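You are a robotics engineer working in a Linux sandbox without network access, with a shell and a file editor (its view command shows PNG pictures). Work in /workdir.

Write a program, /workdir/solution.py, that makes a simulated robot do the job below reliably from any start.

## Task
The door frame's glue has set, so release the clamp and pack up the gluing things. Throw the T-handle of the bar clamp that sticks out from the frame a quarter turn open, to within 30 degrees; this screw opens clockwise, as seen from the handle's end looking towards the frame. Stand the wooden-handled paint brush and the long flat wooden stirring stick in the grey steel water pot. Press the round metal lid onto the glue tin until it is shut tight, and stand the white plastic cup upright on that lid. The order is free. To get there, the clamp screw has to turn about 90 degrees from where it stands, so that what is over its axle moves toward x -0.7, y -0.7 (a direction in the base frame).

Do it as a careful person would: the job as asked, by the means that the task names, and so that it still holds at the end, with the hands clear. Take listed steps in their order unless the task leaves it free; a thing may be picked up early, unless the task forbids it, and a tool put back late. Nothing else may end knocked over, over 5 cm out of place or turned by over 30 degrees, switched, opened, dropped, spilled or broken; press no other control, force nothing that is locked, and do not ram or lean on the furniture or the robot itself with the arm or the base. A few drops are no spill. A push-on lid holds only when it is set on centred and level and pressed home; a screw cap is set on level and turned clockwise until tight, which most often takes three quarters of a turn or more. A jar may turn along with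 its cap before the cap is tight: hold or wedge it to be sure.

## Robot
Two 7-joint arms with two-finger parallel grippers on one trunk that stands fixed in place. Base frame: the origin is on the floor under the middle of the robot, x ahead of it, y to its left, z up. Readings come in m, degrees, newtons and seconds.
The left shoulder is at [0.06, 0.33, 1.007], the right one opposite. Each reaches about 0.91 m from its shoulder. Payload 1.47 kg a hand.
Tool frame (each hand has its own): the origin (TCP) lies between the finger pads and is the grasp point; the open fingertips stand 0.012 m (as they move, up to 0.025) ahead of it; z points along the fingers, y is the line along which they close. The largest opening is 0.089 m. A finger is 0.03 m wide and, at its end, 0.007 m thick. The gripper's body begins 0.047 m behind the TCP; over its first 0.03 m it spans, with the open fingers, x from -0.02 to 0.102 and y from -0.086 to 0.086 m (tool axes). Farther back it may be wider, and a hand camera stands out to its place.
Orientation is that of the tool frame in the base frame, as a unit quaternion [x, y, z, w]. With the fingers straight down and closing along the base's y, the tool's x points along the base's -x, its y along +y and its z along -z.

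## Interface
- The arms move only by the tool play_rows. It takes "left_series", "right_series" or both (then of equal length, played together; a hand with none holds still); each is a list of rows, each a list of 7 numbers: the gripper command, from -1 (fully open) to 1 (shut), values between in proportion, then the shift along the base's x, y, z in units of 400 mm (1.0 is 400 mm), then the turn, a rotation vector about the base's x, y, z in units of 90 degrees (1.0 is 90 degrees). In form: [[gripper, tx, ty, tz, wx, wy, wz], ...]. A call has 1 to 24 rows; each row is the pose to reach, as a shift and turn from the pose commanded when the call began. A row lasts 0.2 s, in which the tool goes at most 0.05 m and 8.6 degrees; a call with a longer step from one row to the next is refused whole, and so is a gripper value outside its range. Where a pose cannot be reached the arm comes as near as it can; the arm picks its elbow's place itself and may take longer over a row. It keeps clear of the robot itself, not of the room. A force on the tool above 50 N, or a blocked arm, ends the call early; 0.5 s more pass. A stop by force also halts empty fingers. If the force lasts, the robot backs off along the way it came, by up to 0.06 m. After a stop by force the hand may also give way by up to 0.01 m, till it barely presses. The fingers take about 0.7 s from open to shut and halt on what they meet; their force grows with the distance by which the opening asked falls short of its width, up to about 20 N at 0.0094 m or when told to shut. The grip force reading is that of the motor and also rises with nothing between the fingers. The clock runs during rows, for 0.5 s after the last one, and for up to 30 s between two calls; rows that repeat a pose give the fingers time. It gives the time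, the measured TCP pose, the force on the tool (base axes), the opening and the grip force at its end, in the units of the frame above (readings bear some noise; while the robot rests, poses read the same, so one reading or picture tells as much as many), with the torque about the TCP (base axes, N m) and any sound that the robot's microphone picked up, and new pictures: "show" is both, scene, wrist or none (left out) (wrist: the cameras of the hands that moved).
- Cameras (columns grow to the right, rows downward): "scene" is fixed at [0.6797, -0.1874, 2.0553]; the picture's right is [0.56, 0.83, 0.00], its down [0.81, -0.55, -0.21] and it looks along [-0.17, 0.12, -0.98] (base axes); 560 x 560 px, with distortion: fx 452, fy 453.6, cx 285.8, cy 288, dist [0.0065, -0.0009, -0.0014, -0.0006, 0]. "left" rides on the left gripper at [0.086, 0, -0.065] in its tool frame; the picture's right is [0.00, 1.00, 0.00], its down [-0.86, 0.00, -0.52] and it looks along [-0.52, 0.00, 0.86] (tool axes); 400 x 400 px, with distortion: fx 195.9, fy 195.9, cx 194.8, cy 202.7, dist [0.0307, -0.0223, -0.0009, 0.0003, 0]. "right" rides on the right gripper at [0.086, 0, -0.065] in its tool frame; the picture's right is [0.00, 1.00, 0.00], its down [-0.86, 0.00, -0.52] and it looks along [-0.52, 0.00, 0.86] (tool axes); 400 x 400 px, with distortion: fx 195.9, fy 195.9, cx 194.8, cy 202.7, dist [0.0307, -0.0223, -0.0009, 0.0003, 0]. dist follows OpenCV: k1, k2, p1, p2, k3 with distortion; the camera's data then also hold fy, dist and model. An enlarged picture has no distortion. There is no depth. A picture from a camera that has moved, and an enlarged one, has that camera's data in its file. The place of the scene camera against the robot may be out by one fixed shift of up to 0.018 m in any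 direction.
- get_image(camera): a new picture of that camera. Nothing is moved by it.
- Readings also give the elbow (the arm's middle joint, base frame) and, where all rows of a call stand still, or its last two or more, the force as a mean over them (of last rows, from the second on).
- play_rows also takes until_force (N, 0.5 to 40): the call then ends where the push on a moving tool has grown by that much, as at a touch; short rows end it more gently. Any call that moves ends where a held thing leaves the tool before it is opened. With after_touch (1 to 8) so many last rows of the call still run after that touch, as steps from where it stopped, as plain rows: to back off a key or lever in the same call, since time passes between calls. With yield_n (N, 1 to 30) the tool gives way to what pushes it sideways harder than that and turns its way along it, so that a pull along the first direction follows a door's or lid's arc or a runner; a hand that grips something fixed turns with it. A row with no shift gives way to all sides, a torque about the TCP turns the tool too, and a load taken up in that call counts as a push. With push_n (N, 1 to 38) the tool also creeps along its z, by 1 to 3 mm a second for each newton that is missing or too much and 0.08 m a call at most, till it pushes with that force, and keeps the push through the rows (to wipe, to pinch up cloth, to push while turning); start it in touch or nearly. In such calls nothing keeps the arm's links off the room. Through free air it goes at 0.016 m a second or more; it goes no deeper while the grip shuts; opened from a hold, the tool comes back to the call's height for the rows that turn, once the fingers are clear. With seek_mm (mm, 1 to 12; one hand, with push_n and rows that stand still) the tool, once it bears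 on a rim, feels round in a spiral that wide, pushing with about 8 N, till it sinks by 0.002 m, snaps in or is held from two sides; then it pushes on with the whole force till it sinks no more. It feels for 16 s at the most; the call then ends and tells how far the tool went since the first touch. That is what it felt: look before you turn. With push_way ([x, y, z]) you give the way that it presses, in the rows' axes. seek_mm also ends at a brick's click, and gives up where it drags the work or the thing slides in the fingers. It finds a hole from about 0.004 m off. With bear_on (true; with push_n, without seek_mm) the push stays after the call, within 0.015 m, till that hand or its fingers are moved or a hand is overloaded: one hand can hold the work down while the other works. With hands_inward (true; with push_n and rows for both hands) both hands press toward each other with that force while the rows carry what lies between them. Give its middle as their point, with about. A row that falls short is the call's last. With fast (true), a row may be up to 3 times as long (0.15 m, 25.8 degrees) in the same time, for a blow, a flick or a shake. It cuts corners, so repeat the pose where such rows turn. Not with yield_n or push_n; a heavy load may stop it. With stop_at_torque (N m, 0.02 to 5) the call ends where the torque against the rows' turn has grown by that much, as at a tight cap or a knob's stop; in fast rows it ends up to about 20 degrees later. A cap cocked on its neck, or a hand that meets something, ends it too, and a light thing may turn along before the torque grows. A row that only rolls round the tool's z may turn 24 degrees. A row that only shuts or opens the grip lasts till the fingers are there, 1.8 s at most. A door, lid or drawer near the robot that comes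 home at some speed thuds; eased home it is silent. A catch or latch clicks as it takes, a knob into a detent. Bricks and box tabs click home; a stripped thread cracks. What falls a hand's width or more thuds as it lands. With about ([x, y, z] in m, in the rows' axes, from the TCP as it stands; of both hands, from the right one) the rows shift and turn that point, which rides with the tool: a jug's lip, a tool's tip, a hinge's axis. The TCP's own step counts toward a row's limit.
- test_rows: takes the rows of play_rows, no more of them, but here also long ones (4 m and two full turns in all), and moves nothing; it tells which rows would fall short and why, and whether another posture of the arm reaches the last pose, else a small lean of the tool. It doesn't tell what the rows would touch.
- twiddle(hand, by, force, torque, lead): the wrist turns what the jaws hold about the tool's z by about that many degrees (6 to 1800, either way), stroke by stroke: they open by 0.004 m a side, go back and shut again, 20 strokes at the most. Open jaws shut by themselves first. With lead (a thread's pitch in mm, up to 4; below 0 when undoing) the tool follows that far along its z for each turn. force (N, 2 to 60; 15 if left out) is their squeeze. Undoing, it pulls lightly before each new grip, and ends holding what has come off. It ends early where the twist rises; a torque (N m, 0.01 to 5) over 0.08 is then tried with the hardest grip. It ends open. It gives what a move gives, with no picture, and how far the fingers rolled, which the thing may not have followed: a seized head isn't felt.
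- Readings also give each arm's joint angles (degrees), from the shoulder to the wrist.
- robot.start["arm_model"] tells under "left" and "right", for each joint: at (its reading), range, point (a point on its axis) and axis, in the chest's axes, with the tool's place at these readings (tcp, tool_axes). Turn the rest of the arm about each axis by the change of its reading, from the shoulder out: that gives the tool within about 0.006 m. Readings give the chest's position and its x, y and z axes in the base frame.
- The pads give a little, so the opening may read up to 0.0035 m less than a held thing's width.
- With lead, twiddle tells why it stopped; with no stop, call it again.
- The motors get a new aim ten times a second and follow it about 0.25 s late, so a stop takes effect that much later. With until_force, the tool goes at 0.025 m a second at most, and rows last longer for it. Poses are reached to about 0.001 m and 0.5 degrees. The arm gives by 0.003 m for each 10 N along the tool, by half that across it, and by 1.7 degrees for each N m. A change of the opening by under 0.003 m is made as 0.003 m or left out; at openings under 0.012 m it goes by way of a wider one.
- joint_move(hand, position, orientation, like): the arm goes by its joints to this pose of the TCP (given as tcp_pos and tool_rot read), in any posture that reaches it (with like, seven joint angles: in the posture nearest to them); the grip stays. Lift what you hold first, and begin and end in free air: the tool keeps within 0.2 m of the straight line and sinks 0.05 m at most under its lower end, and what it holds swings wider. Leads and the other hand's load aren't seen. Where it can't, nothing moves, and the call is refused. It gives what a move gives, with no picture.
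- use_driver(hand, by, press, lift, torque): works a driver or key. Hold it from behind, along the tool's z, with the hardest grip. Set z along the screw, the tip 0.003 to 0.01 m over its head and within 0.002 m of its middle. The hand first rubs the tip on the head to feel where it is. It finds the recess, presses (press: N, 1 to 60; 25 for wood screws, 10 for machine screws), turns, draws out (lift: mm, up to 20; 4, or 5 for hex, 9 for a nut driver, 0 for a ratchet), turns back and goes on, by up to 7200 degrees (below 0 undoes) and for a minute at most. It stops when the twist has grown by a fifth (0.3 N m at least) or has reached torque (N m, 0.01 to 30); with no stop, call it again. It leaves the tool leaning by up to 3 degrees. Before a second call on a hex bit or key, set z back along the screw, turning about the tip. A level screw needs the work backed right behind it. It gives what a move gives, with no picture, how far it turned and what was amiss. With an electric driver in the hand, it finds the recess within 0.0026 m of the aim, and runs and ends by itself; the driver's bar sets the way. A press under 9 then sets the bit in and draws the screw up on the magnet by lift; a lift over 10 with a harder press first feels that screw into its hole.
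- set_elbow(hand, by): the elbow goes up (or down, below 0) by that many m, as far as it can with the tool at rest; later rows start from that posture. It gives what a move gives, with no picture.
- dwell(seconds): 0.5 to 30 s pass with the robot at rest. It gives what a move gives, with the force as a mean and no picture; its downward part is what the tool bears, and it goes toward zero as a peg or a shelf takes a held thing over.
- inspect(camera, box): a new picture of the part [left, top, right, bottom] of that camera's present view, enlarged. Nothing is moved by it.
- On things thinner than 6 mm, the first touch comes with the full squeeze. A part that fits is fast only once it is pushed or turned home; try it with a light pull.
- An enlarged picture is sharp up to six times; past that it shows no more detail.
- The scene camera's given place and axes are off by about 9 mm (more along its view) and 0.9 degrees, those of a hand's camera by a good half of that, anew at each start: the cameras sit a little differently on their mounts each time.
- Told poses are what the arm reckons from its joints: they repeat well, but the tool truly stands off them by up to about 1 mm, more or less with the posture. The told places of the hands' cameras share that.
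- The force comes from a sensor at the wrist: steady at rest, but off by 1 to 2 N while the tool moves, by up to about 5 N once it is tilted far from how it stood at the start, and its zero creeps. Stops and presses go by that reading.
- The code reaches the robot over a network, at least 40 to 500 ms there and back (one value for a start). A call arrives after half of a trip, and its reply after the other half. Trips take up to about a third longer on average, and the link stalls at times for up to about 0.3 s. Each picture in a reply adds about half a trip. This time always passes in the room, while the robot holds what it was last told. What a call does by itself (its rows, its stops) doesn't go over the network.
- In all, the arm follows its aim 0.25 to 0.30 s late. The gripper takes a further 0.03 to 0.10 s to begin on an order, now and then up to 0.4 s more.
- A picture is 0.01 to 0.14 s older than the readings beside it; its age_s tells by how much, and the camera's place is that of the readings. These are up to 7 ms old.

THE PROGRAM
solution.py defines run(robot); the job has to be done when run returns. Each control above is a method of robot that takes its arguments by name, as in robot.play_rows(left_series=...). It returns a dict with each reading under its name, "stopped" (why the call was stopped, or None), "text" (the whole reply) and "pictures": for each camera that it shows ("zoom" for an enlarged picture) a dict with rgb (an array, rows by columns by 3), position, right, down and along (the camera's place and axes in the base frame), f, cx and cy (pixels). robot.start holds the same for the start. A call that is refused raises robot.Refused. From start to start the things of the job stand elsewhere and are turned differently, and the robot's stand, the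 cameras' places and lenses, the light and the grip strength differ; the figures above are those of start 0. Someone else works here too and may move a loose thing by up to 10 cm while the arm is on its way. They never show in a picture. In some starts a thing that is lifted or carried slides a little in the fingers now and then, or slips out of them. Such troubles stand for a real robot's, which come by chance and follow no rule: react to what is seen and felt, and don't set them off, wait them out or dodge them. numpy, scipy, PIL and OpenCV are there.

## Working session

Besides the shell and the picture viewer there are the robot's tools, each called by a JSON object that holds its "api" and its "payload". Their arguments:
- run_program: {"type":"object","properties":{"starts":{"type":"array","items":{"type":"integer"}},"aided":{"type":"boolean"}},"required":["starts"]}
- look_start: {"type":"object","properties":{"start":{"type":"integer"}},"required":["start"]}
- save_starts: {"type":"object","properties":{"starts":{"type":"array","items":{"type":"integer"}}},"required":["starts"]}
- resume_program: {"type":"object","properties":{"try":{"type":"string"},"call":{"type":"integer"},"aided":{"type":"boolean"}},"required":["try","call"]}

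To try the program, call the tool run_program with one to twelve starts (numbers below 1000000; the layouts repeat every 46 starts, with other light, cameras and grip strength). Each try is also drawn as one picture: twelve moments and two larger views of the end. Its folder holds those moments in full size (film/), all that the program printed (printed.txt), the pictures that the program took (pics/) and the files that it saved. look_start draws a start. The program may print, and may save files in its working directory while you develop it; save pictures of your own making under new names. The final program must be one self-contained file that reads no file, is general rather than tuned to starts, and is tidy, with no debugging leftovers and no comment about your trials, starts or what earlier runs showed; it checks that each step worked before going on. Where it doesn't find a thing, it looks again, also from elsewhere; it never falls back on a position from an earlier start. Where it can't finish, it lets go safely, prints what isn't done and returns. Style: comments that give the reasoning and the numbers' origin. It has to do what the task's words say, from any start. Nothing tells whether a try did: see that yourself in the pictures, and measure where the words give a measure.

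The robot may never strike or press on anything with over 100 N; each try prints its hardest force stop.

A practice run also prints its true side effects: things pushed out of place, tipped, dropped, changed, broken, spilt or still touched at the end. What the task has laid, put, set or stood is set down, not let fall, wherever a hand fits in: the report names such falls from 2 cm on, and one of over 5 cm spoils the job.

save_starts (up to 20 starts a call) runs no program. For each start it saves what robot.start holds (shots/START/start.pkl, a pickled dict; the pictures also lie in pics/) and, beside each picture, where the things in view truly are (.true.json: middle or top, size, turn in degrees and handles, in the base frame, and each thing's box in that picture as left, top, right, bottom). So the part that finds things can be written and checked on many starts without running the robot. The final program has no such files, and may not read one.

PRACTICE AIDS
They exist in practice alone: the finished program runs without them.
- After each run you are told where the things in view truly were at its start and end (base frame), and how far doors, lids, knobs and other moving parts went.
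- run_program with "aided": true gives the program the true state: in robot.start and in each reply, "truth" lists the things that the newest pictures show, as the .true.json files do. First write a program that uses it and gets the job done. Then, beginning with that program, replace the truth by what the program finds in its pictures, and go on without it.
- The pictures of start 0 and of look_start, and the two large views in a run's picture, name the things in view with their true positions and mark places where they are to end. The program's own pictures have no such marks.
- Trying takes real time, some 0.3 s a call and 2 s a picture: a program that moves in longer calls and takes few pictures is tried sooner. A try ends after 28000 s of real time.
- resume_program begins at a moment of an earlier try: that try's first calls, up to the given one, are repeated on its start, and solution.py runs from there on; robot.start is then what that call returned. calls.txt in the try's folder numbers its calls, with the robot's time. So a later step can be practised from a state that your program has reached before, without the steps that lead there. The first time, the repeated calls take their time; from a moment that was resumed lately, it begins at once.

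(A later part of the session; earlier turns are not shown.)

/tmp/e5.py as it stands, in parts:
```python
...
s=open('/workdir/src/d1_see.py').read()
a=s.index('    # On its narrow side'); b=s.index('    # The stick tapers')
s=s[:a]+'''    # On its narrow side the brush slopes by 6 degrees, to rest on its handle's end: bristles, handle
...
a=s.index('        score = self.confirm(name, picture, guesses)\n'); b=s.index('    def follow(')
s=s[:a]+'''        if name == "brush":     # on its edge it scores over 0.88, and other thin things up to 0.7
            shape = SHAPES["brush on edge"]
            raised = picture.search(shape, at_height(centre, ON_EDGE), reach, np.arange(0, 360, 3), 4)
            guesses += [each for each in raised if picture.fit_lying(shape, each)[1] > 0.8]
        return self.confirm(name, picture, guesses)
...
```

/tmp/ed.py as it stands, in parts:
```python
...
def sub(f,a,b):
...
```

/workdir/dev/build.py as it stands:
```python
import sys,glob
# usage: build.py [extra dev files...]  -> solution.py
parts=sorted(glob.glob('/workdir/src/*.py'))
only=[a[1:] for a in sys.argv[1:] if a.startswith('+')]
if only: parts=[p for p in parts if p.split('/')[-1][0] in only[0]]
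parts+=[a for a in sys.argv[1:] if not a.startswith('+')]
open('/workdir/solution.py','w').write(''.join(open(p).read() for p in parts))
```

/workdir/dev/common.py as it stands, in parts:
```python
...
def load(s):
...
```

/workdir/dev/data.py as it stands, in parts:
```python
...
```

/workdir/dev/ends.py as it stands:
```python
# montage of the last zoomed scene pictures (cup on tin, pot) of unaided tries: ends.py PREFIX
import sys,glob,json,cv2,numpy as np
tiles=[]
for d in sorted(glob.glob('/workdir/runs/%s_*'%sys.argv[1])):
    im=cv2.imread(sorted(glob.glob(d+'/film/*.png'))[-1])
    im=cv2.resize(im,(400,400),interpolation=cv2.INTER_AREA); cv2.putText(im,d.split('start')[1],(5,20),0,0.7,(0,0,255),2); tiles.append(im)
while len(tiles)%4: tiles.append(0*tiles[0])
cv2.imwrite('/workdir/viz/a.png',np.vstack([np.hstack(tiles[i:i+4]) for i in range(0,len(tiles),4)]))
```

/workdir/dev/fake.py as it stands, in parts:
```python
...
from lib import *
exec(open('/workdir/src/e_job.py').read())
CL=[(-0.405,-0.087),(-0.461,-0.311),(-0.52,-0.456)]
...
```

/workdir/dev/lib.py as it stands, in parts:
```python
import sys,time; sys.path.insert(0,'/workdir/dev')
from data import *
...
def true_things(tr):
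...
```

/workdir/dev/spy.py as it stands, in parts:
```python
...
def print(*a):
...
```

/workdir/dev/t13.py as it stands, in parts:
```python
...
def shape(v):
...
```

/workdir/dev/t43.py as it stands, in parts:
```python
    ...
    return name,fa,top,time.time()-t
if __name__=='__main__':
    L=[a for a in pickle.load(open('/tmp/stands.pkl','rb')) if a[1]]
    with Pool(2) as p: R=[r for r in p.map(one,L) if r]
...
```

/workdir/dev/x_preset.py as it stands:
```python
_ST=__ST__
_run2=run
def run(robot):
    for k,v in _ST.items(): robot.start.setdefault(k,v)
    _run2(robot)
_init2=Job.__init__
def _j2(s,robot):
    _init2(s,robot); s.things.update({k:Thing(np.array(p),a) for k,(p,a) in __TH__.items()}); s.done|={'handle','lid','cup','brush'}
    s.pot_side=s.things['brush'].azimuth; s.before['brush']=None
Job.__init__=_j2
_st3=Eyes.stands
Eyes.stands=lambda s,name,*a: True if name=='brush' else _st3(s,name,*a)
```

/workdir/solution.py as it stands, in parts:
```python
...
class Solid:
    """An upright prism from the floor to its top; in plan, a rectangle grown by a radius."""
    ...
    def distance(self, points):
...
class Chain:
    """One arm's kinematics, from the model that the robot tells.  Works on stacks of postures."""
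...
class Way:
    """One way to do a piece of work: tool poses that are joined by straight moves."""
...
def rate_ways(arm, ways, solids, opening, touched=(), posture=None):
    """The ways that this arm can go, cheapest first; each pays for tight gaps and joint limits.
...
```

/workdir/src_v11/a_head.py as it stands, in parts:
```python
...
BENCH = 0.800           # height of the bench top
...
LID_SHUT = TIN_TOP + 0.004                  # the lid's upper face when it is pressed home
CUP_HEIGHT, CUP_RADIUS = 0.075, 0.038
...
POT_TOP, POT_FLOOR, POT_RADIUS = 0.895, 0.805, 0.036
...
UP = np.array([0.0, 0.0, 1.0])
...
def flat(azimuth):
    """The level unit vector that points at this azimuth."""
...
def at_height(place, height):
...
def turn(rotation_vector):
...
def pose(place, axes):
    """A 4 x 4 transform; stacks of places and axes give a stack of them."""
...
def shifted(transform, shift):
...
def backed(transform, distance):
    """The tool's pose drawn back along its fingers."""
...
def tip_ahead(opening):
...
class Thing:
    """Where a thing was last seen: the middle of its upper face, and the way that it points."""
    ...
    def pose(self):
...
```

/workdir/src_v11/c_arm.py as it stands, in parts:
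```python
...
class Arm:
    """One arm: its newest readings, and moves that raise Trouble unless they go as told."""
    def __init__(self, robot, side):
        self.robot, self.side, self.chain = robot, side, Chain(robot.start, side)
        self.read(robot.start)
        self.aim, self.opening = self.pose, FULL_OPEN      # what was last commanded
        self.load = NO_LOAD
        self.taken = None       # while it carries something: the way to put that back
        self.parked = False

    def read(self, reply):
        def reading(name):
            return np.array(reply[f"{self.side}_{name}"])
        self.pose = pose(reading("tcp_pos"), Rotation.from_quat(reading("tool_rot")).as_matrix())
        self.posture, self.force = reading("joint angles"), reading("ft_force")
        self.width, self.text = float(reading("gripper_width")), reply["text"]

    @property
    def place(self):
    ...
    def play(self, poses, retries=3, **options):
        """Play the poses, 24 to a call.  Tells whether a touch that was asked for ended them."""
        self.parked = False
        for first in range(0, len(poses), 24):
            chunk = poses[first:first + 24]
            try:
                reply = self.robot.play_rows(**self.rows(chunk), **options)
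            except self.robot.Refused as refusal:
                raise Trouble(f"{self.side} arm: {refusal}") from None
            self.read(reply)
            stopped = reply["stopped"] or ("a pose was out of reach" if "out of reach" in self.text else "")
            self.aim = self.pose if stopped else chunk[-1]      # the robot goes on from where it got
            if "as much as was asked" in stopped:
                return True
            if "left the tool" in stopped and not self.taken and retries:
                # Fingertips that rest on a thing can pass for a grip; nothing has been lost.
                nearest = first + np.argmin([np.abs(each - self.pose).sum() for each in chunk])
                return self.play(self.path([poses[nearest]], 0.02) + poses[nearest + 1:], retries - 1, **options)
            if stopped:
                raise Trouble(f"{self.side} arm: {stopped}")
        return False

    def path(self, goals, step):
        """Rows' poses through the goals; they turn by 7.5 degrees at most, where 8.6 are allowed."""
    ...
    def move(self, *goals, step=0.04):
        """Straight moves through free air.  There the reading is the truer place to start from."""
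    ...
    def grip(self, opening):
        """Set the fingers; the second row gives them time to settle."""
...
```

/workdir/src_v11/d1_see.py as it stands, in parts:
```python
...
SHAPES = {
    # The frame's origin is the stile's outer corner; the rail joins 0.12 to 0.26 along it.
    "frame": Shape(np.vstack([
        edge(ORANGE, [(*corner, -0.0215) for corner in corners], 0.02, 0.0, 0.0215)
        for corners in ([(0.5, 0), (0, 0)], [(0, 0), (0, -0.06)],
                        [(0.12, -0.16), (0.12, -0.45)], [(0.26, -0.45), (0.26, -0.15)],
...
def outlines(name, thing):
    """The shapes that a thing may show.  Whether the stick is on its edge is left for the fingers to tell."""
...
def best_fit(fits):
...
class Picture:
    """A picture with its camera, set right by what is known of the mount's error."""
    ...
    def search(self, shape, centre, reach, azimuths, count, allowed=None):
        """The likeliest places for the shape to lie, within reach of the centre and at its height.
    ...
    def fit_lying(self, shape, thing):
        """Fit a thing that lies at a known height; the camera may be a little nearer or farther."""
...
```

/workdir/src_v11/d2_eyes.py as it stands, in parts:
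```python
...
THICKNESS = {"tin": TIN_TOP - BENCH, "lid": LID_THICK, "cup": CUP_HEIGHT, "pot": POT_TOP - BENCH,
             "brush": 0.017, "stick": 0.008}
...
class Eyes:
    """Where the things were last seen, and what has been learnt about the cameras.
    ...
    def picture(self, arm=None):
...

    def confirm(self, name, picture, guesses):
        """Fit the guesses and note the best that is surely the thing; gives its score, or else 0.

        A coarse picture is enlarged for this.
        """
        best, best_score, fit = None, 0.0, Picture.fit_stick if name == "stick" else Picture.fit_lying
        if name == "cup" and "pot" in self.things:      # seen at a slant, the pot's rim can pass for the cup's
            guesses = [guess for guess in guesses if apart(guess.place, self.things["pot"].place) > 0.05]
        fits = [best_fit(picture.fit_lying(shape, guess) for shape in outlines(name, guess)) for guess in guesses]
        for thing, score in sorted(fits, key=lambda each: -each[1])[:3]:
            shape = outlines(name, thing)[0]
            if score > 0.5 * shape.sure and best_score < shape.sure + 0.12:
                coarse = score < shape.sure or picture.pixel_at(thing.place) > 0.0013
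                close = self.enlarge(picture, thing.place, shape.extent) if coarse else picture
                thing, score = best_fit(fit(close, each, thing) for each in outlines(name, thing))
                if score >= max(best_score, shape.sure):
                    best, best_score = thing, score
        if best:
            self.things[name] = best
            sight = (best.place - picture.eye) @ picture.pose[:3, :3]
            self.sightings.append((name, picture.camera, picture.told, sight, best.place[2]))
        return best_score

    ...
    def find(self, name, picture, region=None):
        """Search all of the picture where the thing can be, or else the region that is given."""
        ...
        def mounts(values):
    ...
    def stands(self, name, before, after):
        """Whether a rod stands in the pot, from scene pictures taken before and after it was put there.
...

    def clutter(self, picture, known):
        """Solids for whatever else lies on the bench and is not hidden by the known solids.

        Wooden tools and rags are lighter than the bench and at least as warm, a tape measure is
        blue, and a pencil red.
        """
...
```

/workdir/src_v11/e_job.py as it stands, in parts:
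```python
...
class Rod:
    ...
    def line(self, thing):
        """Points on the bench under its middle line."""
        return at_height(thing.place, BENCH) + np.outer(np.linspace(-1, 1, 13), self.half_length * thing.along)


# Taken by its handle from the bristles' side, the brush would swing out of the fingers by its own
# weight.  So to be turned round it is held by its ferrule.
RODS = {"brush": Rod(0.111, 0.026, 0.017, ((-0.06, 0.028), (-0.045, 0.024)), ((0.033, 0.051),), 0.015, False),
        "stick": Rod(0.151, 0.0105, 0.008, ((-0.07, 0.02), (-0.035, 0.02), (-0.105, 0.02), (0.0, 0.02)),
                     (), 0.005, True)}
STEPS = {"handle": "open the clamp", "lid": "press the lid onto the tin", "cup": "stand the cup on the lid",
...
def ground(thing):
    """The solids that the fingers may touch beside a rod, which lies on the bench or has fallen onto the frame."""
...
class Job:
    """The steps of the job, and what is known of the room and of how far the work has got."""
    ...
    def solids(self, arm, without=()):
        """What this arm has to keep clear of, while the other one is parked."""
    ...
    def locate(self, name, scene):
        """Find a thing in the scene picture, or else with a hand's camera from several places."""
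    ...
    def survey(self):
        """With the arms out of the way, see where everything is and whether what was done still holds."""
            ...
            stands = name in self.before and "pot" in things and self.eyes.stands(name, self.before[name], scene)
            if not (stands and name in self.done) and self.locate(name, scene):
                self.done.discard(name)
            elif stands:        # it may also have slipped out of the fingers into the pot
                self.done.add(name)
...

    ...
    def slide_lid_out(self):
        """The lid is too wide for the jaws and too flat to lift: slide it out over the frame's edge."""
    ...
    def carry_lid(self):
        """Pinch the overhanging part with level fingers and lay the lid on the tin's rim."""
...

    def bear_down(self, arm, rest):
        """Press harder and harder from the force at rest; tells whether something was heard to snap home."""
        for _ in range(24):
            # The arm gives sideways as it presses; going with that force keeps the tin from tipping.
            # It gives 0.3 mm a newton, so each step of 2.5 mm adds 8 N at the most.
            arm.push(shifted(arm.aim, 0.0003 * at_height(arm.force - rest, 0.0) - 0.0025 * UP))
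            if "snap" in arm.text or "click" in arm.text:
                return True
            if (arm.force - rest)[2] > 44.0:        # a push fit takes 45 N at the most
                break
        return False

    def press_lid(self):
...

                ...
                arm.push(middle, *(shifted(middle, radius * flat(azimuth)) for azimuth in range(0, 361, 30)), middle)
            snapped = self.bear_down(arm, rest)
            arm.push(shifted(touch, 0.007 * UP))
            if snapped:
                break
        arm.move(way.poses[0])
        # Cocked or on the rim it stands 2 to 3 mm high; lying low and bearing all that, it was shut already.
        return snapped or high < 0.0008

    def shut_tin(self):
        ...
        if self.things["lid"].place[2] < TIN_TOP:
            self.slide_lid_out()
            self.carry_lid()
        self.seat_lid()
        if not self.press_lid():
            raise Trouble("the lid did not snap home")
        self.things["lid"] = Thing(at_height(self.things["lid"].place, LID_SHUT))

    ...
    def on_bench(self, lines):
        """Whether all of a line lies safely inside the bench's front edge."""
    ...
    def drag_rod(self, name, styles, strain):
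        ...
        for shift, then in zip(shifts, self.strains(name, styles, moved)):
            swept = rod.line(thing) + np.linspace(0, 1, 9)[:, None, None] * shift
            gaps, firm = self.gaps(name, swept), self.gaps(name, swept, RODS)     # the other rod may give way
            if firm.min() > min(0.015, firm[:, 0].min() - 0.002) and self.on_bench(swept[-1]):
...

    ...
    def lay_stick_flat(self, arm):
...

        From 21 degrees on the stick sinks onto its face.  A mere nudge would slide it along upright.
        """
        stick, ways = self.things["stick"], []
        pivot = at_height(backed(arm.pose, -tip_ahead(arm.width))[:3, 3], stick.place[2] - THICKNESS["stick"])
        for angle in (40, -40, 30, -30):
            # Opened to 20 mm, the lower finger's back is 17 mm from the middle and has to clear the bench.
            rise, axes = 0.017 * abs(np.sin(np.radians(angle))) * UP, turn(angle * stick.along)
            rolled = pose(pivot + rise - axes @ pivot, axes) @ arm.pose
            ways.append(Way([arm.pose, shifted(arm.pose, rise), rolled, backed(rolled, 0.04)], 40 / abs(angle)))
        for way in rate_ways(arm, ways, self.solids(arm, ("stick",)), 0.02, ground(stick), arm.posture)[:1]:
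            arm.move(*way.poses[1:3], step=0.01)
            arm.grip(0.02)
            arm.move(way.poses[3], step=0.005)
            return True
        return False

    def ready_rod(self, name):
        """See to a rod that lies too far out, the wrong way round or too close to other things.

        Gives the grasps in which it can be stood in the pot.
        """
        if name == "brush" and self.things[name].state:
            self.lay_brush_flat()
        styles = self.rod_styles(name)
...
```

```bash
cd /workdir; cat > dev/t44.py <<'EOF'
import sys; sys.path.insert(0,'/workdir/dev')
from lib import *
import pickle
from multiprocessing import Pool
def one(a):
    name,inpot,fb,fa=a; x=pickle.load(open(fa,'rb'))
    e=Eyes(None,[]); e.things.update({k:Thing(np.array(p),az) for k,(p,az) in x['things'].items()}); e.enlarge=lambda p,*a:p
    if 'pot' not in e.things: return []
    A=Picture('scene',x['pic'],x['mounts']['scene']); out=[]
    def confirm(name,picture,guesses):
        fit=Picture.fit_stick if name=='stick' else Picture.fit_lying
        fits=[best_fit(picture.fit_lying(s,g) for s in outlines(name,g)) for g in guesses]
        for th,sc in sorted(fits,key=lambda e:-e[1])[:6]:
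            th,sc=best_fit(fit(picture,s,th) for s in outlines(name,th)); m=sc-outlines(name,th)[0].sure
            d=e.things['pot'].place-th.place; u,v=d@th.along,d@th.across
            out.append((name,fa,round(float(m),2),round(float(sc),2),th.state,round(float(np.hypot(max(abs(u)-SHAPES[name].extent,0),v)),3),round(float(v),3),th.place))
        return 0
    e.confirm=confirm
    e.find(name,A)
    return out
if __name__=='__main__':
    L=[a for a in pickle.load(open('/tmp/stands.pkl','rb')) if a[1]]
    with Pool(2) as p: R=sum(p.map(one,L),[])
    pickle.dump(R,open('/tmp/ph.pkl','wb'))
    for name in('brush','stick'):
        r=[x for x in R if x[0]==name and x[2]>=0]; print(name,len(r),len({x[1] for x in r}),np.percentile([x[5] for x in r],[0,50,90,99,100]))
        for x in sorted([x for x in R if x[0]==name and x[5]>0.036],key=lambda x:-x[2])[:14]: print('  ',x[1:])
EOF
export OMP_NUM_THREADS=1; time timeout 570 python3 dev/t44.py
```

```text
brush 99 93 [0.    0.009 0.34  0.487 0.505]
   ('runs/018_start7/L279_scene_picture_survey.pkl', 0.03, 0.58, '', 0.212, -0.206, array([ 0.761, -0.529,  0.817]))
   ('runs/041_start419/L399_scene_picture_survey.pkl', 0.02, 0.57, '', 0.432, 0.432, array([ 0.998, -0.659,  0.817]))
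   ('runs/049_start538/L451_scene_picture_survey.pkl', 0.02, 0.57, '', 0.332, 0.147, array([ 0.606, -0.846,  0.817]))
   ('runs/019_start50/L262_scene_picture_survey.pkl', 0.01, 0.56, '', 0.393, -0.132, array([ 0.544, -0.742,  0.817]))
   ('runs/022_start165/L287_scene_picture_survey.pkl', 0.01, 0.56, '', 0.449, 0.174, array([ 0.645, -0.876,  0.817]))
   ('runs/023_start170/L284_scene_picture_survey.pkl', 0.01, 0.56, '', 0.326, -0.11, array([ 0.609, -0.842,  0.817]))
   ('runs/024_start191/L285_scene_picture_survey.pkl', 0.01, 0.56, '', 0.154, -0.076, array([ 0.554, -0.744,  0.817]))
   ('runs/025_start189/L280_scene_picture_survey.pkl', 0.01, 0.56, '', 0.38, -0.322, array([ 0.542, -0.817,  0.817]))
   ('runs/039_start1034/L223_scene_picture_survey.pkl', 0.01, 0.56, '', 0.286, 0.11, array([ 0.637, -0.881,  0.817]))
   ('runs/039_start422/L230_scene_picture_survey.pkl', 0.01, 0.56, '', 0.373, -0.139, array([ 0.546, -0.741,  0.817]))
   ('runs/019_start51/L228_scene_picture_survey.pkl', -0.0, 0.55, '', 0.442, -0.281, array([ 0.606, -0.912,  0.817]))
   ('runs/020_start113/L263_scene_picture_survey.pkl', -0.0, 0.55, '', 0.374, -0.146, array([ 0.549, -0.743,  0.817]))
   ('runs/020_start93/L236_scene_picture_survey.pkl', 0.0, 0.55, '', 0.208, -0.081, array([ 0.586, -0.781,  0.817]))
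   ('runs/026_start301/L275_scene_picture_survey.pkl', 0.0, 0.55, '', 0.487, 0.102, array([-0.175, -1.086,  0.817]))
stick 31 14 [0.006 0.014 0.419 0.419 0.419]
   ('runs/048_start464/L328_scene_picture_survey.pkl', 0.21, 0.91, '', 0.419, -0.419, array([ 0.706, -0.545,  0.808]))
   ('runs/048_start464/L328_scene_picture_survey.pkl', 0.21, 0.91, '', 0.419, -0.419, array([ 0.687, -0.563,  0.808]))
   ('runs/048_start464/L328_scene_picture_survey.pkl', 0.2, 0.9, '', 0.419, -0.419, array([ 0.684, -0.567,  0.808]))
   ('runs/048_start464/L328_scene_picture_survey.pkl', 0.2, 0.9, '', 0.419, -0.419, array([ 0.707, -0.543,  0.808]))
   ('runs/019_start68/L263_scene_picture_survey.pkl', 0.09, 0.79, '', 0.081, -0.081, array([ 0.526, -0.673,  0.808]))
   ('runs/023_start170/L284_scene_picture_survey.pkl', 0.09, 0.79, '', 0.055, -0.017, array([ 0.444, -0.608,  0.808]))
   ('runs/023_start170/L284_scene_picture_survey.pkl', 0.09, 0.79, '', 0.056, -0.017, array([ 0.444, -0.609,  0.808]))
   ('runs/020_start94/L259_scene_picture_survey.pkl', 0.07, 0.77, '', 0.204, -0.059, array([-0.054, -0.846,  0.808]))
   ('runs/048_start480/L325_scene_picture_survey.pkl', 0.07, 0.77, '', 0.2, -0.065, array([ 0.489, -0.639,  0.808]))
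   ('runs/048_start462/L279_scene_picture_survey.pkl', 0.05, 0.75, '', 0.205, -0.059, array([-0.054, -0.848,  0.808]))
   ('runs/023_start171/L269_scene_picture_survey.pkl', 0.04, 0.74, '', 0.083, -0.083, array([ 0.492, -0.64 ,  0.808]))
   ('runs/020_start106/L291_scene_picture_survey.pkl', 0.03, 0.73, '', 0.329, 0.328, array([ 0.843, -0.425,  0.808]))
   ('runs/020_start106/L291_scene_picture_survey.pkl', 0.03, 0.73, '', 0.329, -0.328, array([ 0.846, -0.422,  0.808]))
   ('runs/020_start106/L291_scene_picture_survey.pkl', 0.02, 0.72, '', 0.329, 0.328, array([ 0.842, -0.425,  0.808]))
real	4m27.579s
user	8m27.651s
sys	0m15.576s
```

```bash
cd /workdir; grep -h "thud" runs/*/log.txt | cut -c1-150 | sed 's/#[0-9]*//; s/row [0-9]*/row N/' | sort | uniq -c | sort -rn | head; for f in $(grep -l thud runs/*/log.txt); do grep -A1 -B1 -n thud $f | grep -v "left the tool" | grep thud | sed "s|^|$f |" | cut -c1-150; done | head -30; cat > /tmp/r1.py <<'EOF'

def run(robot):
    np.set_printoptions(suppress=True,precision=4,linewidth=170)
    st=robot.start
    def show(r):
        print(np.array(r['right_tcp_pos']),r['right_ft_force'],r['right_gripper_width'],{k:v for k,v in r.items() if not k.startswith(('left_','right_','chest','text','pictures','truth'))},[l[:120] for l in r['text'].split('\n') if not l.startswith(('left_','right_','chest','time','every row','truth'))])
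    class A(Arm):
        def __init__(s): s.robot=robot; s.side='right'; s.read(st); s.aim=s.pose; s.opening=0.0; s.taken=None
        def read(s,r): Arm.read(s,r); show(r)
    a=A(); a.grip(0.045); a.move(backed(a.pose,0.06),step=0.02)
EOF
python3 dev/build.py /tmp/r1.py
```

```text
     54    play_rows ['heard: thud']
      5    play_rows ['heard: thud', 'stopped in row N (right hand): the held thing left the tool; the commanded pose is now the measured one']
      4    play_rows ['heard: thud, thud']
runs/028_start322/log.txt 209:  #464 play_rows ['heard: thud']
runs/028_start325/log.txt 103:  #220 play_rows ['heard: thud']
runs/028_start325/log.txt 132:  #272 play_rows ['heard: thud']
runs/028_start325/log.txt 162:  #344 play_rows ['heard: thud, thud']
runs/028_start329/log.txt 143:  #299 play_rows ['heard: thud']
runs/028_start333/log.txt 105:  #224 play_rows ['heard: thud']
runs/028_start333/log.txt 120:  #252 play_rows ['heard: thud']
runs/028_start333/log.txt 168:  #371 play_rows ['heard: thud']
runs/028_start333/log.txt 182:  #400 play_rows ['heard: thud']
runs/028_start336/log.txt 162:  #371 play_rows ['heard: thud']
runs/028_start336/log.txt 180:  #409 play_rows ['heard: thud']
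runs/028_start340/log.txt 91:  #196 play_rows ['heard: thud']
runs/028_start340/log.txt 106:  #224 play_rows ['heard: thud']
runs/028_start343/log.txt 91:  #200 play_rows ['heard: thud']
runs/028_start343/log.txt 141:  #299 play_rows ['heard: thud']
runs/028_start343/log.txt 174:  #380 play_rows ['heard: thud']
runs/028_start343/log.txt 214:  #466 play_rows ['heard: thud']
runs/028_start347/log.txt 203:  #426 play_rows ['heard: thud']
runs/028_start351/log.txt 110:  #241 play_rows ['heard: thud']
runs/028_start351/log.txt 143:  #308 play_rows ['heard: thud']
runs/028_start351/log.txt 224:  #480 play_rows ['heard: thud, thud']
runs/028_start351/log.txt 244:  #528 play_rows ['heard: thud, thud']
runs/028_start351/log.txt 259:  #557 play_rows ['heard: thud']
runs/028_start355/log.txt 128:  #282 play_rows ['heard: thud']
runs/028_start355/log.txt 142:  #314 play_rows ['heard: thud']
runs/028_start360/log.txt 90:  #203 play_rows ['heard: thud']
runs/028_start360/log.txt 105:  #234 play_rows ['heard: thud']
runs/028_start360/log.txt 140:  #306 play_rows ['heard: thud']
runs/028_start360/log.txt 193:  #431 play_rows ['heard: thud']
runs/028_start360/log.txt 207:  #459 play_rows ['heard: thud']
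```

{"api": "resume_program", "payload": {"try": "055_start1120", "call": 355, "aided": true}}

```text
start 1120: the program ran to its end; ended at 509 s after 2 calls; force stops 0; side effects: none; picture: runs/057_start1120/film.png
truly, at the start (base frame, m): clamp screw middle [0.53, 0.286, 0.824], turned to -0.0 degrees (shut -5400.0, open 1980.0); paint brush middle [0.676, -0.581, 0.808], turned -88.0 degrees; brush water pot middle [0.463, -0.484, 0.847], turned 126.0 degrees; glue tin middle [0.631, -0.326, 0.869], turned -108.0 degrees; stirring stick middle [0.792, -0.34, 0.804], turned 135.0 degrees; glue cup middle [0.887, -0.339, 0.838], turned 126.0 degrees; tin lid middle [0.7, -0.12, 0.847], turned 45.0 degrees; tape measure middle [0.389, -0.431, 0.833], turned 85.0 degrees
truly, at the end (base frame, m): clamp screw middle [0.531, 0.286, 0.824], turned to 89.3 degrees (shut -5400.0, open 1980.0); paint brush middle [0.48, -0.466, 0.908], turned -128.0 degrees; brush water pot middle [0.466, -0.483, 0.847], turned 129.0 degrees; glue tin middle [0.631, -0.326, 0.869], turned -108.0 degrees; stirring stick middle [0.46, -0.545, 0.81], turned -2.0 degrees; glue cup middle [0.632, -0.324, 0.98], turned 126.0 degrees; tin lid middle [0.631, -0.326, 0.938], turned 45.0 degrees; tape measure middle [0.389, -0.431, 0.833], turned 85.0 degrees; red pencil middle [0.498, -0.615, 0.803], turned 115.0 degrees; cotton rag middle [0.272, -0.627, 0.802], its own corners [[0.302, -0.792, 0.801], [0.414, -0.584, 0.801], [0.254, -0.47, 0.801], [0.119, -0.666, 0.801]], 98% lying open; wooden mallet middle [0.622, -0.835, 0.83], turned 120.0 degrees
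truly, parts that move: clamp screw turns from -5400 (shut) to 1980 (open) degrees: -0 at the start, -0 to 89.3 on the way, 89.3 at the end; clamp jaw slides from -60 (shut) to 22 (open) mm: -0 at the start, -0 to 1 on the way, 1 at the end
 on the tool changed by as much as was asked; the commanded pose now lies on the row's line, as far along as the tool got", 'time': 505.9, "right joints allow a turn about the tool's z of": [100.0, -250.0], 'stopped in row 2 (right hand)': "the force on the tool changed by as much as was asked; the commanded pose now lies on the row's line, as far along as the tool got", 'arm_model': {'left': {'at': [44.8, -10.32, -5.02, 102.19, -0.93, 88.19, -140.18], 'range': [[-175.0, 175.0], [-116.0, 118.0], [-175.0, 175.0], [-3.0, 181.0], [-175.0, 175.0], [-95.0, 178.0], [-175.0, 175.0]], 'point': [[0.06, 0.33, 0.0], [0.06, 0.33, 0.0], [0.0227, 0.367, 0.2883], [0.0625, 0.334, 0.2976], [0.3279, 0.1137, 0.3637], [0.3279, 0.1137, 0.3637], [0.3861, 0.0651, 0.2666]], 'axis': [[0.0, 0.0, -1.0], [0.7046, 0.7096, 0.0], [0.1271, -0.1262, -0.9838], [0.6409, 0.7675, -0.0157], [-0.7668, 0.641, 0.0333], [0.6413, 0.7673, 0.0005], [0.001, -0.0015, 1.0]], 'slides': [False, False, False, False, False, False, False], 'tcp': [0.386, 0.0654, 0.1168], 'tool_axes': [[-1.0, 0.0012, 0.001], [0.0012, 1.0, 0.0015], [-0.001, 0.0015, -1.0]]}, 'right': {'at': [61.57, -45.33, -31.74, 118.22, -22.42, 101.5, -146.63], 'range': [[-175.0, 175.0], [-116.0, 118.0], [-175.0, 175.0], [-3.0, 181.0], [-175.0, 175.0], [-95.0, 178.0], [-175.0, 175.0]], 'point': [[0.06, -0.33, 0.0], [0.06, -0.33, 0.0], [-0.0392, -0.5132, 0.206], [0.0, -0.4988, 0.2377], [0.2847, -0.347, 0.3765], [0.2847, -0.347, 0.3765], [0.3482, -0.3052, 0.2796]], 'axis': [[0.0, 0.0, 1.0], [-0.8794, 0.4761, 0.0], [-0.3386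, -0.6253, 0.7031], [-0.5717, 0.7302, 0.3741], [0.8186, 0.5383, 0.2004], [-0.5495, 0.8355, 0.0005], [0.0005, 0.0009, -1.0]], 'slides': [False, False, False, False, False, False, False], 'tcp': [0.3483, -0.305, 0.1298], 'tool_axes': [[-1.0, 0.0007, -0.0005], [0.0007, 1.0, 0.0009], [0.0005, 0.0009, -1.0]]}}} ["right joints allow a turn about the tool's z of: [100.0, -250.0]", 'stopped in row 2 (right hand): the force on the tool changed by as much as was asked; the commanded pose now lies on the']
[ 0.4492 -0.5019  1.0221] [0.8, 0.1, -0.1] 0.0446 {'stopped': None, 'time': 507.6, "right joints allow a turn about the tool's z of": [100.0, -250.0]} ["right joints allow a turn about the tool's z of: [100.0, -250.0]"]
[ 0.4186 -0.5281  1.0674] [0.8, 0.2, 0.0] 0.0446 {'stopped': None, 'time': 509.3, "right joints allow a turn about the tool's z of": [100.0, -260.0]} ["right joints allow a turn about the tool's z of: [100.0, -260.0]"]
```

```bash
cd /workdir; cat > /tmp/r1.py <<'EOF'

def run(robot):
    st=robot.start
    print(repr(st.get('heard')))
    r=robot.get_image(camera='right')
    for t in r.get('truth',[]):
        if 'tin' in t['name']: print(t)
EOF
python3 dev/build.py /tmp/r1.py; python3 - <<'EOF'
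import glob,pickle,re,collections
c=collections.Counter(); 
for d in sorted(glob.glob('/workdir/runs/04[0-9]*/')):
    fs=sorted(glob.glob(d+'L*_scene_picture_survey.pkl'),key=lambda f:int(re.search(r'/L(\d+)_',f).group(1)))
    if not fs: continue
    x=pickle.load(open(fs[-1],'rb'))['all']
    if 'tin lid' in x: c[(x['tin lid']['centre'][2],tuple(x['tin lid']['foot_top_z']),x['tin lid']['tilt'])]+=1
print(c)
EOF
```

```text
Counter({(0.938, (0.935, 0.942), 0): 27, (0.94, (0.936, 0.943), 0): 1})
```

{"api": "resume_program", "payload": {"try": "055_start1123", "call": 139, "aided": true}}

```text
start 1123: the program ran to its end; ended at 171 s after 1 calls; force stops 0; side effects: glue tin/cap is still touched; picture: runs/058_start1123/film.png
truly, at the start (base frame, m): clamp screw middle [0.495, 0.322, 0.824], turned to -0.0 degrees (shut -5400.0, open 1980.0); paint brush middle [0.682, -0.556, 0.808], turned -152.0 degrees; brush water pot middle [0.514, -0.472, 0.847], turned 157.0 degrees; glue tin middle [0.455, -0.221, 0.869], turned 117.0 degrees; stirring stick middle [0.774, -0.333, 0.804], turned 121.0 degrees; glue cup middle [0.909, -0.299, 0.838], turned -174.0 degrees; tin lid middle [0.665, -0.085, 0.847], turned 45.0 degrees; tape measure middle [0.354, -0.396, 0.833], turned 85.0 degrees; red pencil middle [0.463, -0.58, 0.803], turned 115.0 degrees
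truly, at the end (base frame, m): clamp screw middle [0.496, 0.321, 0.824], turned to 90.4 degrees (shut -5400.0, open 1980.0); paint brush middle [0.682, -0.556, 0.808], turned -152.0 degrees; brush water pot middle [0.514, -0.472, 0.847], turned 157.0 degrees; glue tin middle [0.455, -0.221, 0.869], turned 117.0 degrees; stirring stick middle [0.774, -0.333, 0.804], turned 121.0 degrees; glue cup middle [0.909, -0.299, 0.838], turned -174.0 degrees; tin lid middle [0.455, -0.222, 0.936], turned 43.0 degrees; tape measure middle [0.354, -0.396, 0.833], turned 85.0 degrees; red pencil middle [0.463, -0.58, 0.803], turned 115.0 degrees
truly, parts that move: clamp screw turns from -5400 (shut) to 1980 (open) degrees: -0 at the start, -0 to 90.4 on the way, 90.4 at the end
'snap'
{'name': 'glue tin', 'centre': [0.455, -0.221, 0.869], 'size': [0.116, 0.116, 0.138], 'yaw': 117.0, 'tilt': 0, 'foot_top_z': [0.8, 0.938]}
{'name': 'tin lid', 'centre': [0.455, -0.222, 0.936], 'size': [0.11, 0.11, 0.007], 'yaw': 43.0, 'tilt': 0, 'foot_top_z': [0.933, 0.94]}
```

```bash
cd /workdir; cat > /tmp/e1.py <<'EOF'
exec(open('/tmp/ed.py').read())
# --- the snap
sub('c_arm.py','''        self.robot, self.side, self.chain = robot, side, Chain(robot.start, side)
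        self.read(robot.start)
''','''        self.robot, self.side, self.chain = robot, side, Chain(robot.start, side)
        self.snapped = False    # whether something was heard to snap home in one of its moves
        self.read(robot.start)
''')
sub('c_arm.py','''        self.width, self.text = float(reading("gripper_width")), reply["text"]
''','''        self.width = float(reading("gripper_width"))
        self.snapped |= any(sound in reply.get("heard", "") for sound in ("snap", "click"))
''')
sub('c_arm.py','''if "out of reach" in self.text else''','''if "out of reach" in reply["text"] else''')
sub('e_job.py','''    def bear_down(self, arm, rest):
        """Press harder and harder from the force at rest; tells whether something was heard to snap home."""
        for _ in range(24):
            # The arm gives sideways as it presses; going with that force keeps the tin from tipping.
            # It gives 0.3 mm a newton, so each step of 2.5 mm adds 8 N at the most.
            arm.push(shifted(arm.aim, 0.0003 * at_height(arm.force - rest, 0.0) - 0.0025 * UP))
            if "snap" in arm.text or "click" in arm.text:
                return True
            if (arm.force - rest)[2] > 44.0:        # a push fit takes 45 N at the most
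                break
        return False
''','''    def snapped(self):
        """Whether the lid was heard to snap home.  An easy one does so at the first touch."""
        return any(arm.snapped for arm in self.arms)

    def bear_down(self, arm, rest):
        """Press harder and harder from the force at rest, till the lid snaps home."""
        for _ in range(30):
            push = arm.force - rest
            if self.snapped() or push[2] > 44.0:        # a push fit takes 45 N at the most
                return
            # The arm gives 0.3 mm a newton: a step adds 8 N at the most, and 3 N near the robot's limit of 50.
            step = 0.0025 if push[2] < 38.0 else 0.001
            # It also gives sideways as it presses; going with that force keeps the tin from tipping.
            arm.push(shifted(arm.aim, 0.0003 * at_height(push, 0.0) - step * UP))
''')
sub('e_job.py','''            snapped = self.bear_down(arm, rest)
            arm.push(shifted(touch, 0.007 * UP))
            if snapped:
                break
''','''            self.bear_down(arm, rest)
            arm.push(shifted(touch, 0.007 * UP))
            if self.snapped():
                break
''')
sub('e_job.py','''        return snapped or high < 0.0008''','''        return self.snapped() or high < 0.0008''')
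sub('e_job.py','''            self.slide_lid_out()
            self.carry_lid()
''','''            self.slide_lid_out()
            self.carry_lid()
            for arm in self.arms:       # what was heard before this was not the lid
                arm.snapped = False
''')
# --- on-edge stick
sub('e_job.py','''        From 21 degrees on the stick sinks onto its face.  A mere nudge would slide it along upright.
        """
        stick, ways = self.things["stick"], []
        pivot = at_height(backed(arm.pose, -tip_ahead(arm.width))[:3, 3], stick.place[2] - THICKNESS["stick"])
        for angle in (40, -40, 30, -30):
            # Opened to 20 mm, the lower finger's back is 17 mm from the middle and has to clear the bench.
            rise, axes = 0.017 * abs(np.sin(np.radians(angle))) * UP, turn(angle * stick.along)
            rolled = pose(pivot + rise - axes @ pivot, axes) @ arm.pose
            ways.append(Way([arm.pose, shifted(arm.pose, rise), rolled, backed(rolled, 0.04)], 40 / abs(angle)))
        for way in rate_ways(arm, ways, self.solids(arm, ("stick",)), 0.02, ground(stick), arm.posture)[:1]:
            arm.move(*way.poses[1:3], step=0.01)
            arm.grip(0.02)
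            arm.move(way.poses[3], step=0.005)
            return True
        return False
''','''        From 21 degrees on the stick sinks onto its face.  A mere nudge would slide it along upright.
        Where the hand has no room to roll, it first takes the stick aside, just over the bench.
        """
        stick, shifts, ways = self.things["stick"], [np.zeros(3)], []
        for azimuth, length in product(range(0, 360, 30), (0.04, 0.08, 0.14) * (ground(stick) == ("bench",))):
            swept = RODS["stick"].swept(stick, length * flat(azimuth))
            gaps = self.gaps("stick", swept).min(0)
            if gaps.min() > min(0.015, gaps[0] - 0.002) and gaps[-1] > 0.015 and self.on_bench(swept[-1]):
                shifts.append(length * flat(azimuth))
        pivot = at_height(backed(arm.pose, -tip_ahead(arm.width))[:3, 3], stick.place[2] - THICKNESS["stick"])
        for angle, shift in product((40, -40, 30, -30), shifts):
            # Opened to 20 mm, the lower finger's back is 17 mm from the middle and has to clear the bench.
            rise, axes = 0.017 * abs(np.sin(np.radians(angle))) * UP, turn(angle * stick.along)
            rolled = pose(pivot + rise + shift - axes @ pivot, axes) @ arm.pose
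            ways.append(Way([arm.pose, shifted(arm.pose, rise), shifted(arm.pose, rise + shift), rolled,
                             backed(rolled, 0.04)], 40 / abs(angle) + 20 * np.linalg.norm(shift)))
        for way in rate_ways(arm, ways, self.solids(arm, ("stick",)), 0.02, ground(stick), arm.posture)[:1]:
            arm.move(*way.poses[1:4], step=0.01)
            arm.grip(0.02)
            arm.move(way.poses[4], step=0.005)
            return True
        return False
''')
sub('e_job.py','''self.half_length * thing.along)


''','''self.half_length * thing.along)

    def swept(self, thing, shift):
        """That line at nine moments while the rod is slid along by the shift."""
        return self.line(thing) + np.linspace(0, 1, 9)[:, None, None] * shift


''')
sub('e_job.py','''            swept = rod.line(thing) + np.linspace(0, 1, 9)[:, None, None] * shift
''','''            swept = rod.swept(thing, shift)
''')
# --- a rod beside the pot
sub('e_job.py','''            if not (stands and name in self.done) and self.locate(name, scene):
                self.done.discard(name)
            elif stands:''','''            if stands and name in self.done:
                lies = self.eyes.toppled(name, self.before[name], scene)
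            else:
                lies = self.locate(name, scene)
            if lies:
                self.done.discard(name)
            elif stands:''')
sub('d2_eyes.py','''    def clutter(self, picture, known):''','''    def toppled(self, name, before, after):
        """Whether a rod has newly come to lie close by the pot, where it can pass for standing in it.

        One that leans far out of the pot can in turn pass for lying, but by less than 0.15.
        """
        last = self.things[name]
        if self.find(name, after, (at_height(self.things["pot"].place, BENCH), 0.2)) > SHAPES[name].sure + 0.15:
            seen = self.things[name]
            if best_fit(before.fit_lying(shape, seen) for shape in outlines(name, seen))[1] < 0.5:
                return True
        self.things[name] = last
        return False

    def clutter(self, picture, known):''')
sub('d2_eyes.py','''                if score >= max(best_score, shape.sure):
''','''                if score >= max(best_score, shape.sure) and not self.through_pot(name, thing):
''')
sub('d2_eyes.py','''    def confirm(self, name, picture, guesses):''','''    def through_pot(self, name, thing):
        """Whether this would be a rod that lies through the pot; one that leans in it looks so."""
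        if name not in ("brush", "stick") or "pot" not in self.things:
            return False
        line = Solid(thing.place, POT_TOP, 0.0, thing.azimuth, (SHAPES[name].extent, 0.0))
        return line.distance(self.things["pot"].place) < POT_RADIUS - 0.005

    def confirm(self, name, picture, guesses):''')
EOF
python3 /tmp/e1.py; grep -n "\.text\b" src/*.py; grep -n "POT_RADIUS =\|POT_TOP\b.*=" src/a_head.py; python3 dev/build.py; awk 'length>120' solution.py; python3 -m pyflakes solution.py 2>&1 | head; python3 - <<'EOF'
import pickle,numpy as np,sys
R=pickle.load(open('/tmp/ph.pkl','rb'))
for name in('brush','stick'):
    print(name,sorted([(x[5],x[3]) for x in R if x[0]==name and x[2]>=-0.02 and 0.015<x[5]<0.12]))
EOF
grep -h "scene brush err" runs/04*/log.txt | awk '{print $NF=="WRONG"?$(NF-1):$NF}' | sort -n | awk '{a[NR]=$1} END{print NR,a[1],a[int(NR*.05)],a[int(NR*.25)],a[int(NR*.5)]}'; grep -h "scene stick err" runs/04*/log.txt | awk '{print $NF=="WRONG"?$(NF-1):$NF}' | sort -n | awk '{a[NR]=$1} END{print NR,a[1],a[int(NR*.05)],a[int(NR*.25)],a[int(NR*.5)]}'; cat dev/all.sh dev/mkresume.py
```

```text
32:POT_TOP, POT_FLOOR, POT_RADIUS = 0.895, 0.805, 0.036
python3.13: No module named pyflakes
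brush [(0.016, 0.55), (0.017, 0.55), (0.017, 0.56), (0.019, 0.54), (0.02, 0.53), (0.02, 0.58), (0.022, 0.54), (0.022, 0.54), (0.022, 0.54), (0.022, 0.55), (0.023, 0.55), (0.029, 0.53), (0.035, 0.54), (0.055, 0.53)]
stick [(0.019, 0.69), (0.019, 0.73), (0.02, 0.69), (0.02, 0.69), (0.021, 0.68), (0.047, 0.68), (0.048, 0.68), (0.055, 0.79), (0.056, 0.79), (0.081, 0.79), (0.083, 0.74), (0.105, 0.68)]
185 0.64 0.81 0.84 0.86
251 0.70 0.86 0.92 0.95
export OMP_NUM_THREADS=1 OPENBLAS_NUM_THREADS=1
(python3 dev/fake.py $(seq 0 2 45) > /tmp/f0.txt &  python3 dev/fake.py $(seq 1 2 45) > /tmp/f1.txt; wait); sort -n /tmp/f0.txt /tmp/f1.txt | sed 's/0\.0\([,)]\)/0\1/g; s/r://g; s/,)/)/g' > /tmp/fall.txt
# usage: mkresume.py PKL done,names -> /tmp/resume.py (dev extra presetting the Job state)
import sys,pickle,numpy as np
sys.path.insert(0,'/workdir/dev')
from data import load
d=pickle.load(open(sys.argv[1],'rb')); st=load(0)[0]
def L(x): return {k:L(v) for k,v in x.items()} if isinstance(x,dict) else np.array(x).tolist()
open('/tmp/resume.py','w').write('''
_ST=%r
_TH=%r
_MO=%r
_run2=run
def run(robot):
    for k,v in _ST.items(): robot.start.setdefault(k,v)
    _run2(robot)
_init2=Job.__init__
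def _j2(s,robot):
    _init2(s,robot); s.things.update({k:Thing(np.array(p),a) for k,(p,a) in _TH.items()}); s.eyes.mounts={k:np.array(v) for k,v in _MO.items()}; s.done|=set(%r)
Job.__init__=_j2
Job.calibrate=lambda s:None
'''%({k:L(st[k]) for k in ('arm_model','chest position','chest axes')},{k:(p.tolist(),float(a)) for k,(p,a) in d['things'].items()},L(d['mounts']),sys.argv[2].split(',')))
if 'brush' in sys.argv[2]:
    open('/tmp/resume.py','a').write('''
_init3=Job.__init__
def _j3(s,robot):
    _init3(s,robot); s.pot_side=s.things['brush'].azimuth; s.before['brush']=None
Job.__init__=_j3
_st3=Eyes.stands
Eyes.stands=lambda s,name,*a: True if name=='brush' else _st3(s,name,*a)
''')
```

```bash
cd /workdir; cat > dev/mkpreset.py <<'EOF'
# usage: mkpreset.py START pot_side [before.png]  -> /tmp/resume.py ; state: all but the stick done (with before.png: stick thought done too)
import sys; sys.path.insert(0,'/workdir/dev')
from t33 import *
st,tr=load(int(sys.argv[1])%46); th=true_things(tr)
def L(x): return {k:L(v) for k,v in x.items()} if isinstance(x,dict) else np.array(x).tolist()
th['lid']=Thing(at_height(th['tin'].place,LID_SHUT)); th['cup']=Thing(th['lid'].place+CUP_HEIGHT*UP); th['brush']=Thing(th['pot'].place,float(sys.argv[2]))
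s=open('dev/x_preset.py').read().replace('__ST__',repr({k:L(st[k]) for k in ('arm_model','chest position','chest axes')})).replace('__TH__',repr({k:(v.place.tolist(),float(v.azimuth)) for k,v in th.items()}))
s+='''
_tp=Eyes.toppled
def _t(s,name,before,after):
    r=_tp(s,name,before or after,after); print('    toppled',name,r); return r
Eyes.toppled=_t
'''
if len(sys.argv)>3:
    import base64; d=json.load(open(sys.argv[3][:-4]+'.json')); jpg=cv2.imencode('.jpg',cv2.imread(sys.argv[3]),[1,95])[1].tobytes()
    s+='''
import base64
_D=%r; _D['rgb']=cv2.imdecode(np.frombuffer(base64.b64decode(%r),np.uint8),1)[...,::-1]
_cal=Job.calibrate
def _c2(s):
    _cal(s); s.done.add('stick'); s.things['stick']=Thing(s.things['pot'].place,s.pot_side); s.before['stick']=Picture('scene',_D,s.eyes.mounts['scene']); s.survey()
Job.calibrate=_c2
'''%(d,base64.b64encode(jpg).decode())
open('/tmp/resume.py','w').write(s)
EOF
python3 dev/mkpreset.py 1120 230; python3 dev/build.py dev/spy.py /tmp/resume.py
```

```text
(no output)
```

{"api": "resume_program", "payload": {"try": "055_start1120", "call": 301, "aided": true}}

```text
start 1120: the program ran to its end; ended at 543 s after 111 calls; force stops 0; side effects: none; picture: runs/059_start1120/film.png
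truly, at the start (base frame, m): clamp screw middle [0.53, 0.286, 0.824], turned to -0.0 degrees (shut -5400.0, open 1980.0); paint brush middle [0.676, -0.581, 0.808], turned -88.0 degrees; brush water pot middle [0.463, -0.484, 0.847], turned 126.0 degrees; glue tin middle [0.631, -0.326, 0.869], turned -108.0 degrees; stirring stick middle [0.792, -0.34, 0.804], turned 135.0 degrees; glue cup middle [0.887, -0.339, 0.838], turned 126.0 degrees; tin lid middle [0.7, -0.12, 0.847], turned 45.0 degrees; tape measure middle [0.389, -0.431, 0.833], turned 85.0 degrees
truly, at the end (base frame, m): clamp screw middle [0.531, 0.286, 0.824], turned to 89.3 degrees (shut -5400.0, open 1980.0); paint brush middle [0.477, -0.468, 0.908], turned -130.0 degrees; brush water pot middle [0.464, -0.484, 0.847], turned 127.0 degrees; glue tin middle [0.631, -0.326, 0.869], turned -108.0 degrees; stirring stick middle [0.447, -0.507, 0.922], turned 50.0 degrees; glue cup middle [0.632, -0.324, 0.98], turned 126.0 degrees; tin lid middle [0.631, -0.326, 0.938], turned 45.0 degrees
truly, parts that move: clamp screw turns from -5400 (shut) to 1980 (open) degrees: -0 at the start, -0 to 89.3 on the way, 89.3 at the end; clamp jaw slides from -60 (shut) to 22 (open) mm: -0 at the start, -0 to 1 on the way, 1 at the end
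```

```bash
cd /workdir; cut -c1-200 runs/059_start1120/log.txt | tail -42; python3 dev/ends.py 059
```

```text
    #21 right cup err 4.3 0.0 0.0 az 0.0 s 0.64
    #22 right pot err 0.5 -2.4 0.0 az 0.0 s 0.85
    begin side  right None 0.28 off 4
    #26 right lid not seen
    #29 right tin not seen
    #29 right cup err 2.4 3.5 0.0 az 0.0 s 0.64
    #30 right pot err -2.7 -0.5 0.0 az 0.0 s 0.83
    begin side  right None 0.53 off 0
    #34 right lid not seen
    #37 right tin not seen
    #39 right cup err -3.2 1.1 0.0 az 0.0 s 0.55
    #39 right pot not seen
    begin side  right None 0.3 off 3
    #42 right lid not seen
    #45 right tin not seen
    #46 right cup err 0.5 4.3 0.0 az 0.0 s 0.61
    #49 right pot not seen
    #50 right frame err 7.6 0.4 0.0 az -0.2 s 0.52
    #56 scene handle not seen
    #58 scene cup err 0.8 -0.2 0.0 az 0.0 s 0.80
    #59 scene pot err -0.4 -1.4 0.0 az 0.0 s 0.92
    #62 scene brush not seen
    toppled brush False
    #63 scene stick err -6.6 -1.5 -13.0 az 0.1 s 0.93 WRONG
survey ['brush', 'cup', 'handle', 'lid'] []
survey hidden [(array([ 1.082, -0.614]), array([0.032, 0.032]), 0.865)]
    begin side  right (-1, -0.07, 0.02, 30) 1.3 off 2
    #70 right stick err -6.6 -0.4 -13.0 az -0.0 s 1.00 WRONG
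    #72 right stick err -6.6 -0.3 -13.0 az -179.9 s 1.00 WRONG
    held stick same prior [ 0.8519 -0.2678  0.9196] new [ 0.8519 -0.2678  0.9196] true [0.848, -0.264, 0.92] w 0.0079
    begin side  right 230.0 0.58 off 0
    held stick changed prior [ 0.4194 -0.5362  1.1014] new [ 0.4284 -0.5224  1.1064] true [0.419, -0.537, 1.107] w 0.0079
    held stick same prior [ 0.4512 -0.5001  0.947 ] new [ 0.4512 -0.5001  0.947 ] true [0.442, -0.514, 0.949] w 0.0079
  #99(98) MOVED stirring stick [ 0.444 -0.51   0.949] -> [ 0.447 -0.507  0.922] rel [0.05  0.001 0.054] -> [ 0.067 -0.     0.076] tilt 90 yaw 50.0 w 0.0446
    #103 scene cup err 0.8 -0.2 0.0 az 0.0 s 0.80
    #105 scene pot err -1.0 -1.2 0.0 az 0.0 s 0.85
    #108 scene brush not seen
    toppled brush False
    stands stick True
    #111 scene stick not seen
    toppled stick False
survey ['brush', 'cup', 'handle', 'lid', 'stick'] []
```

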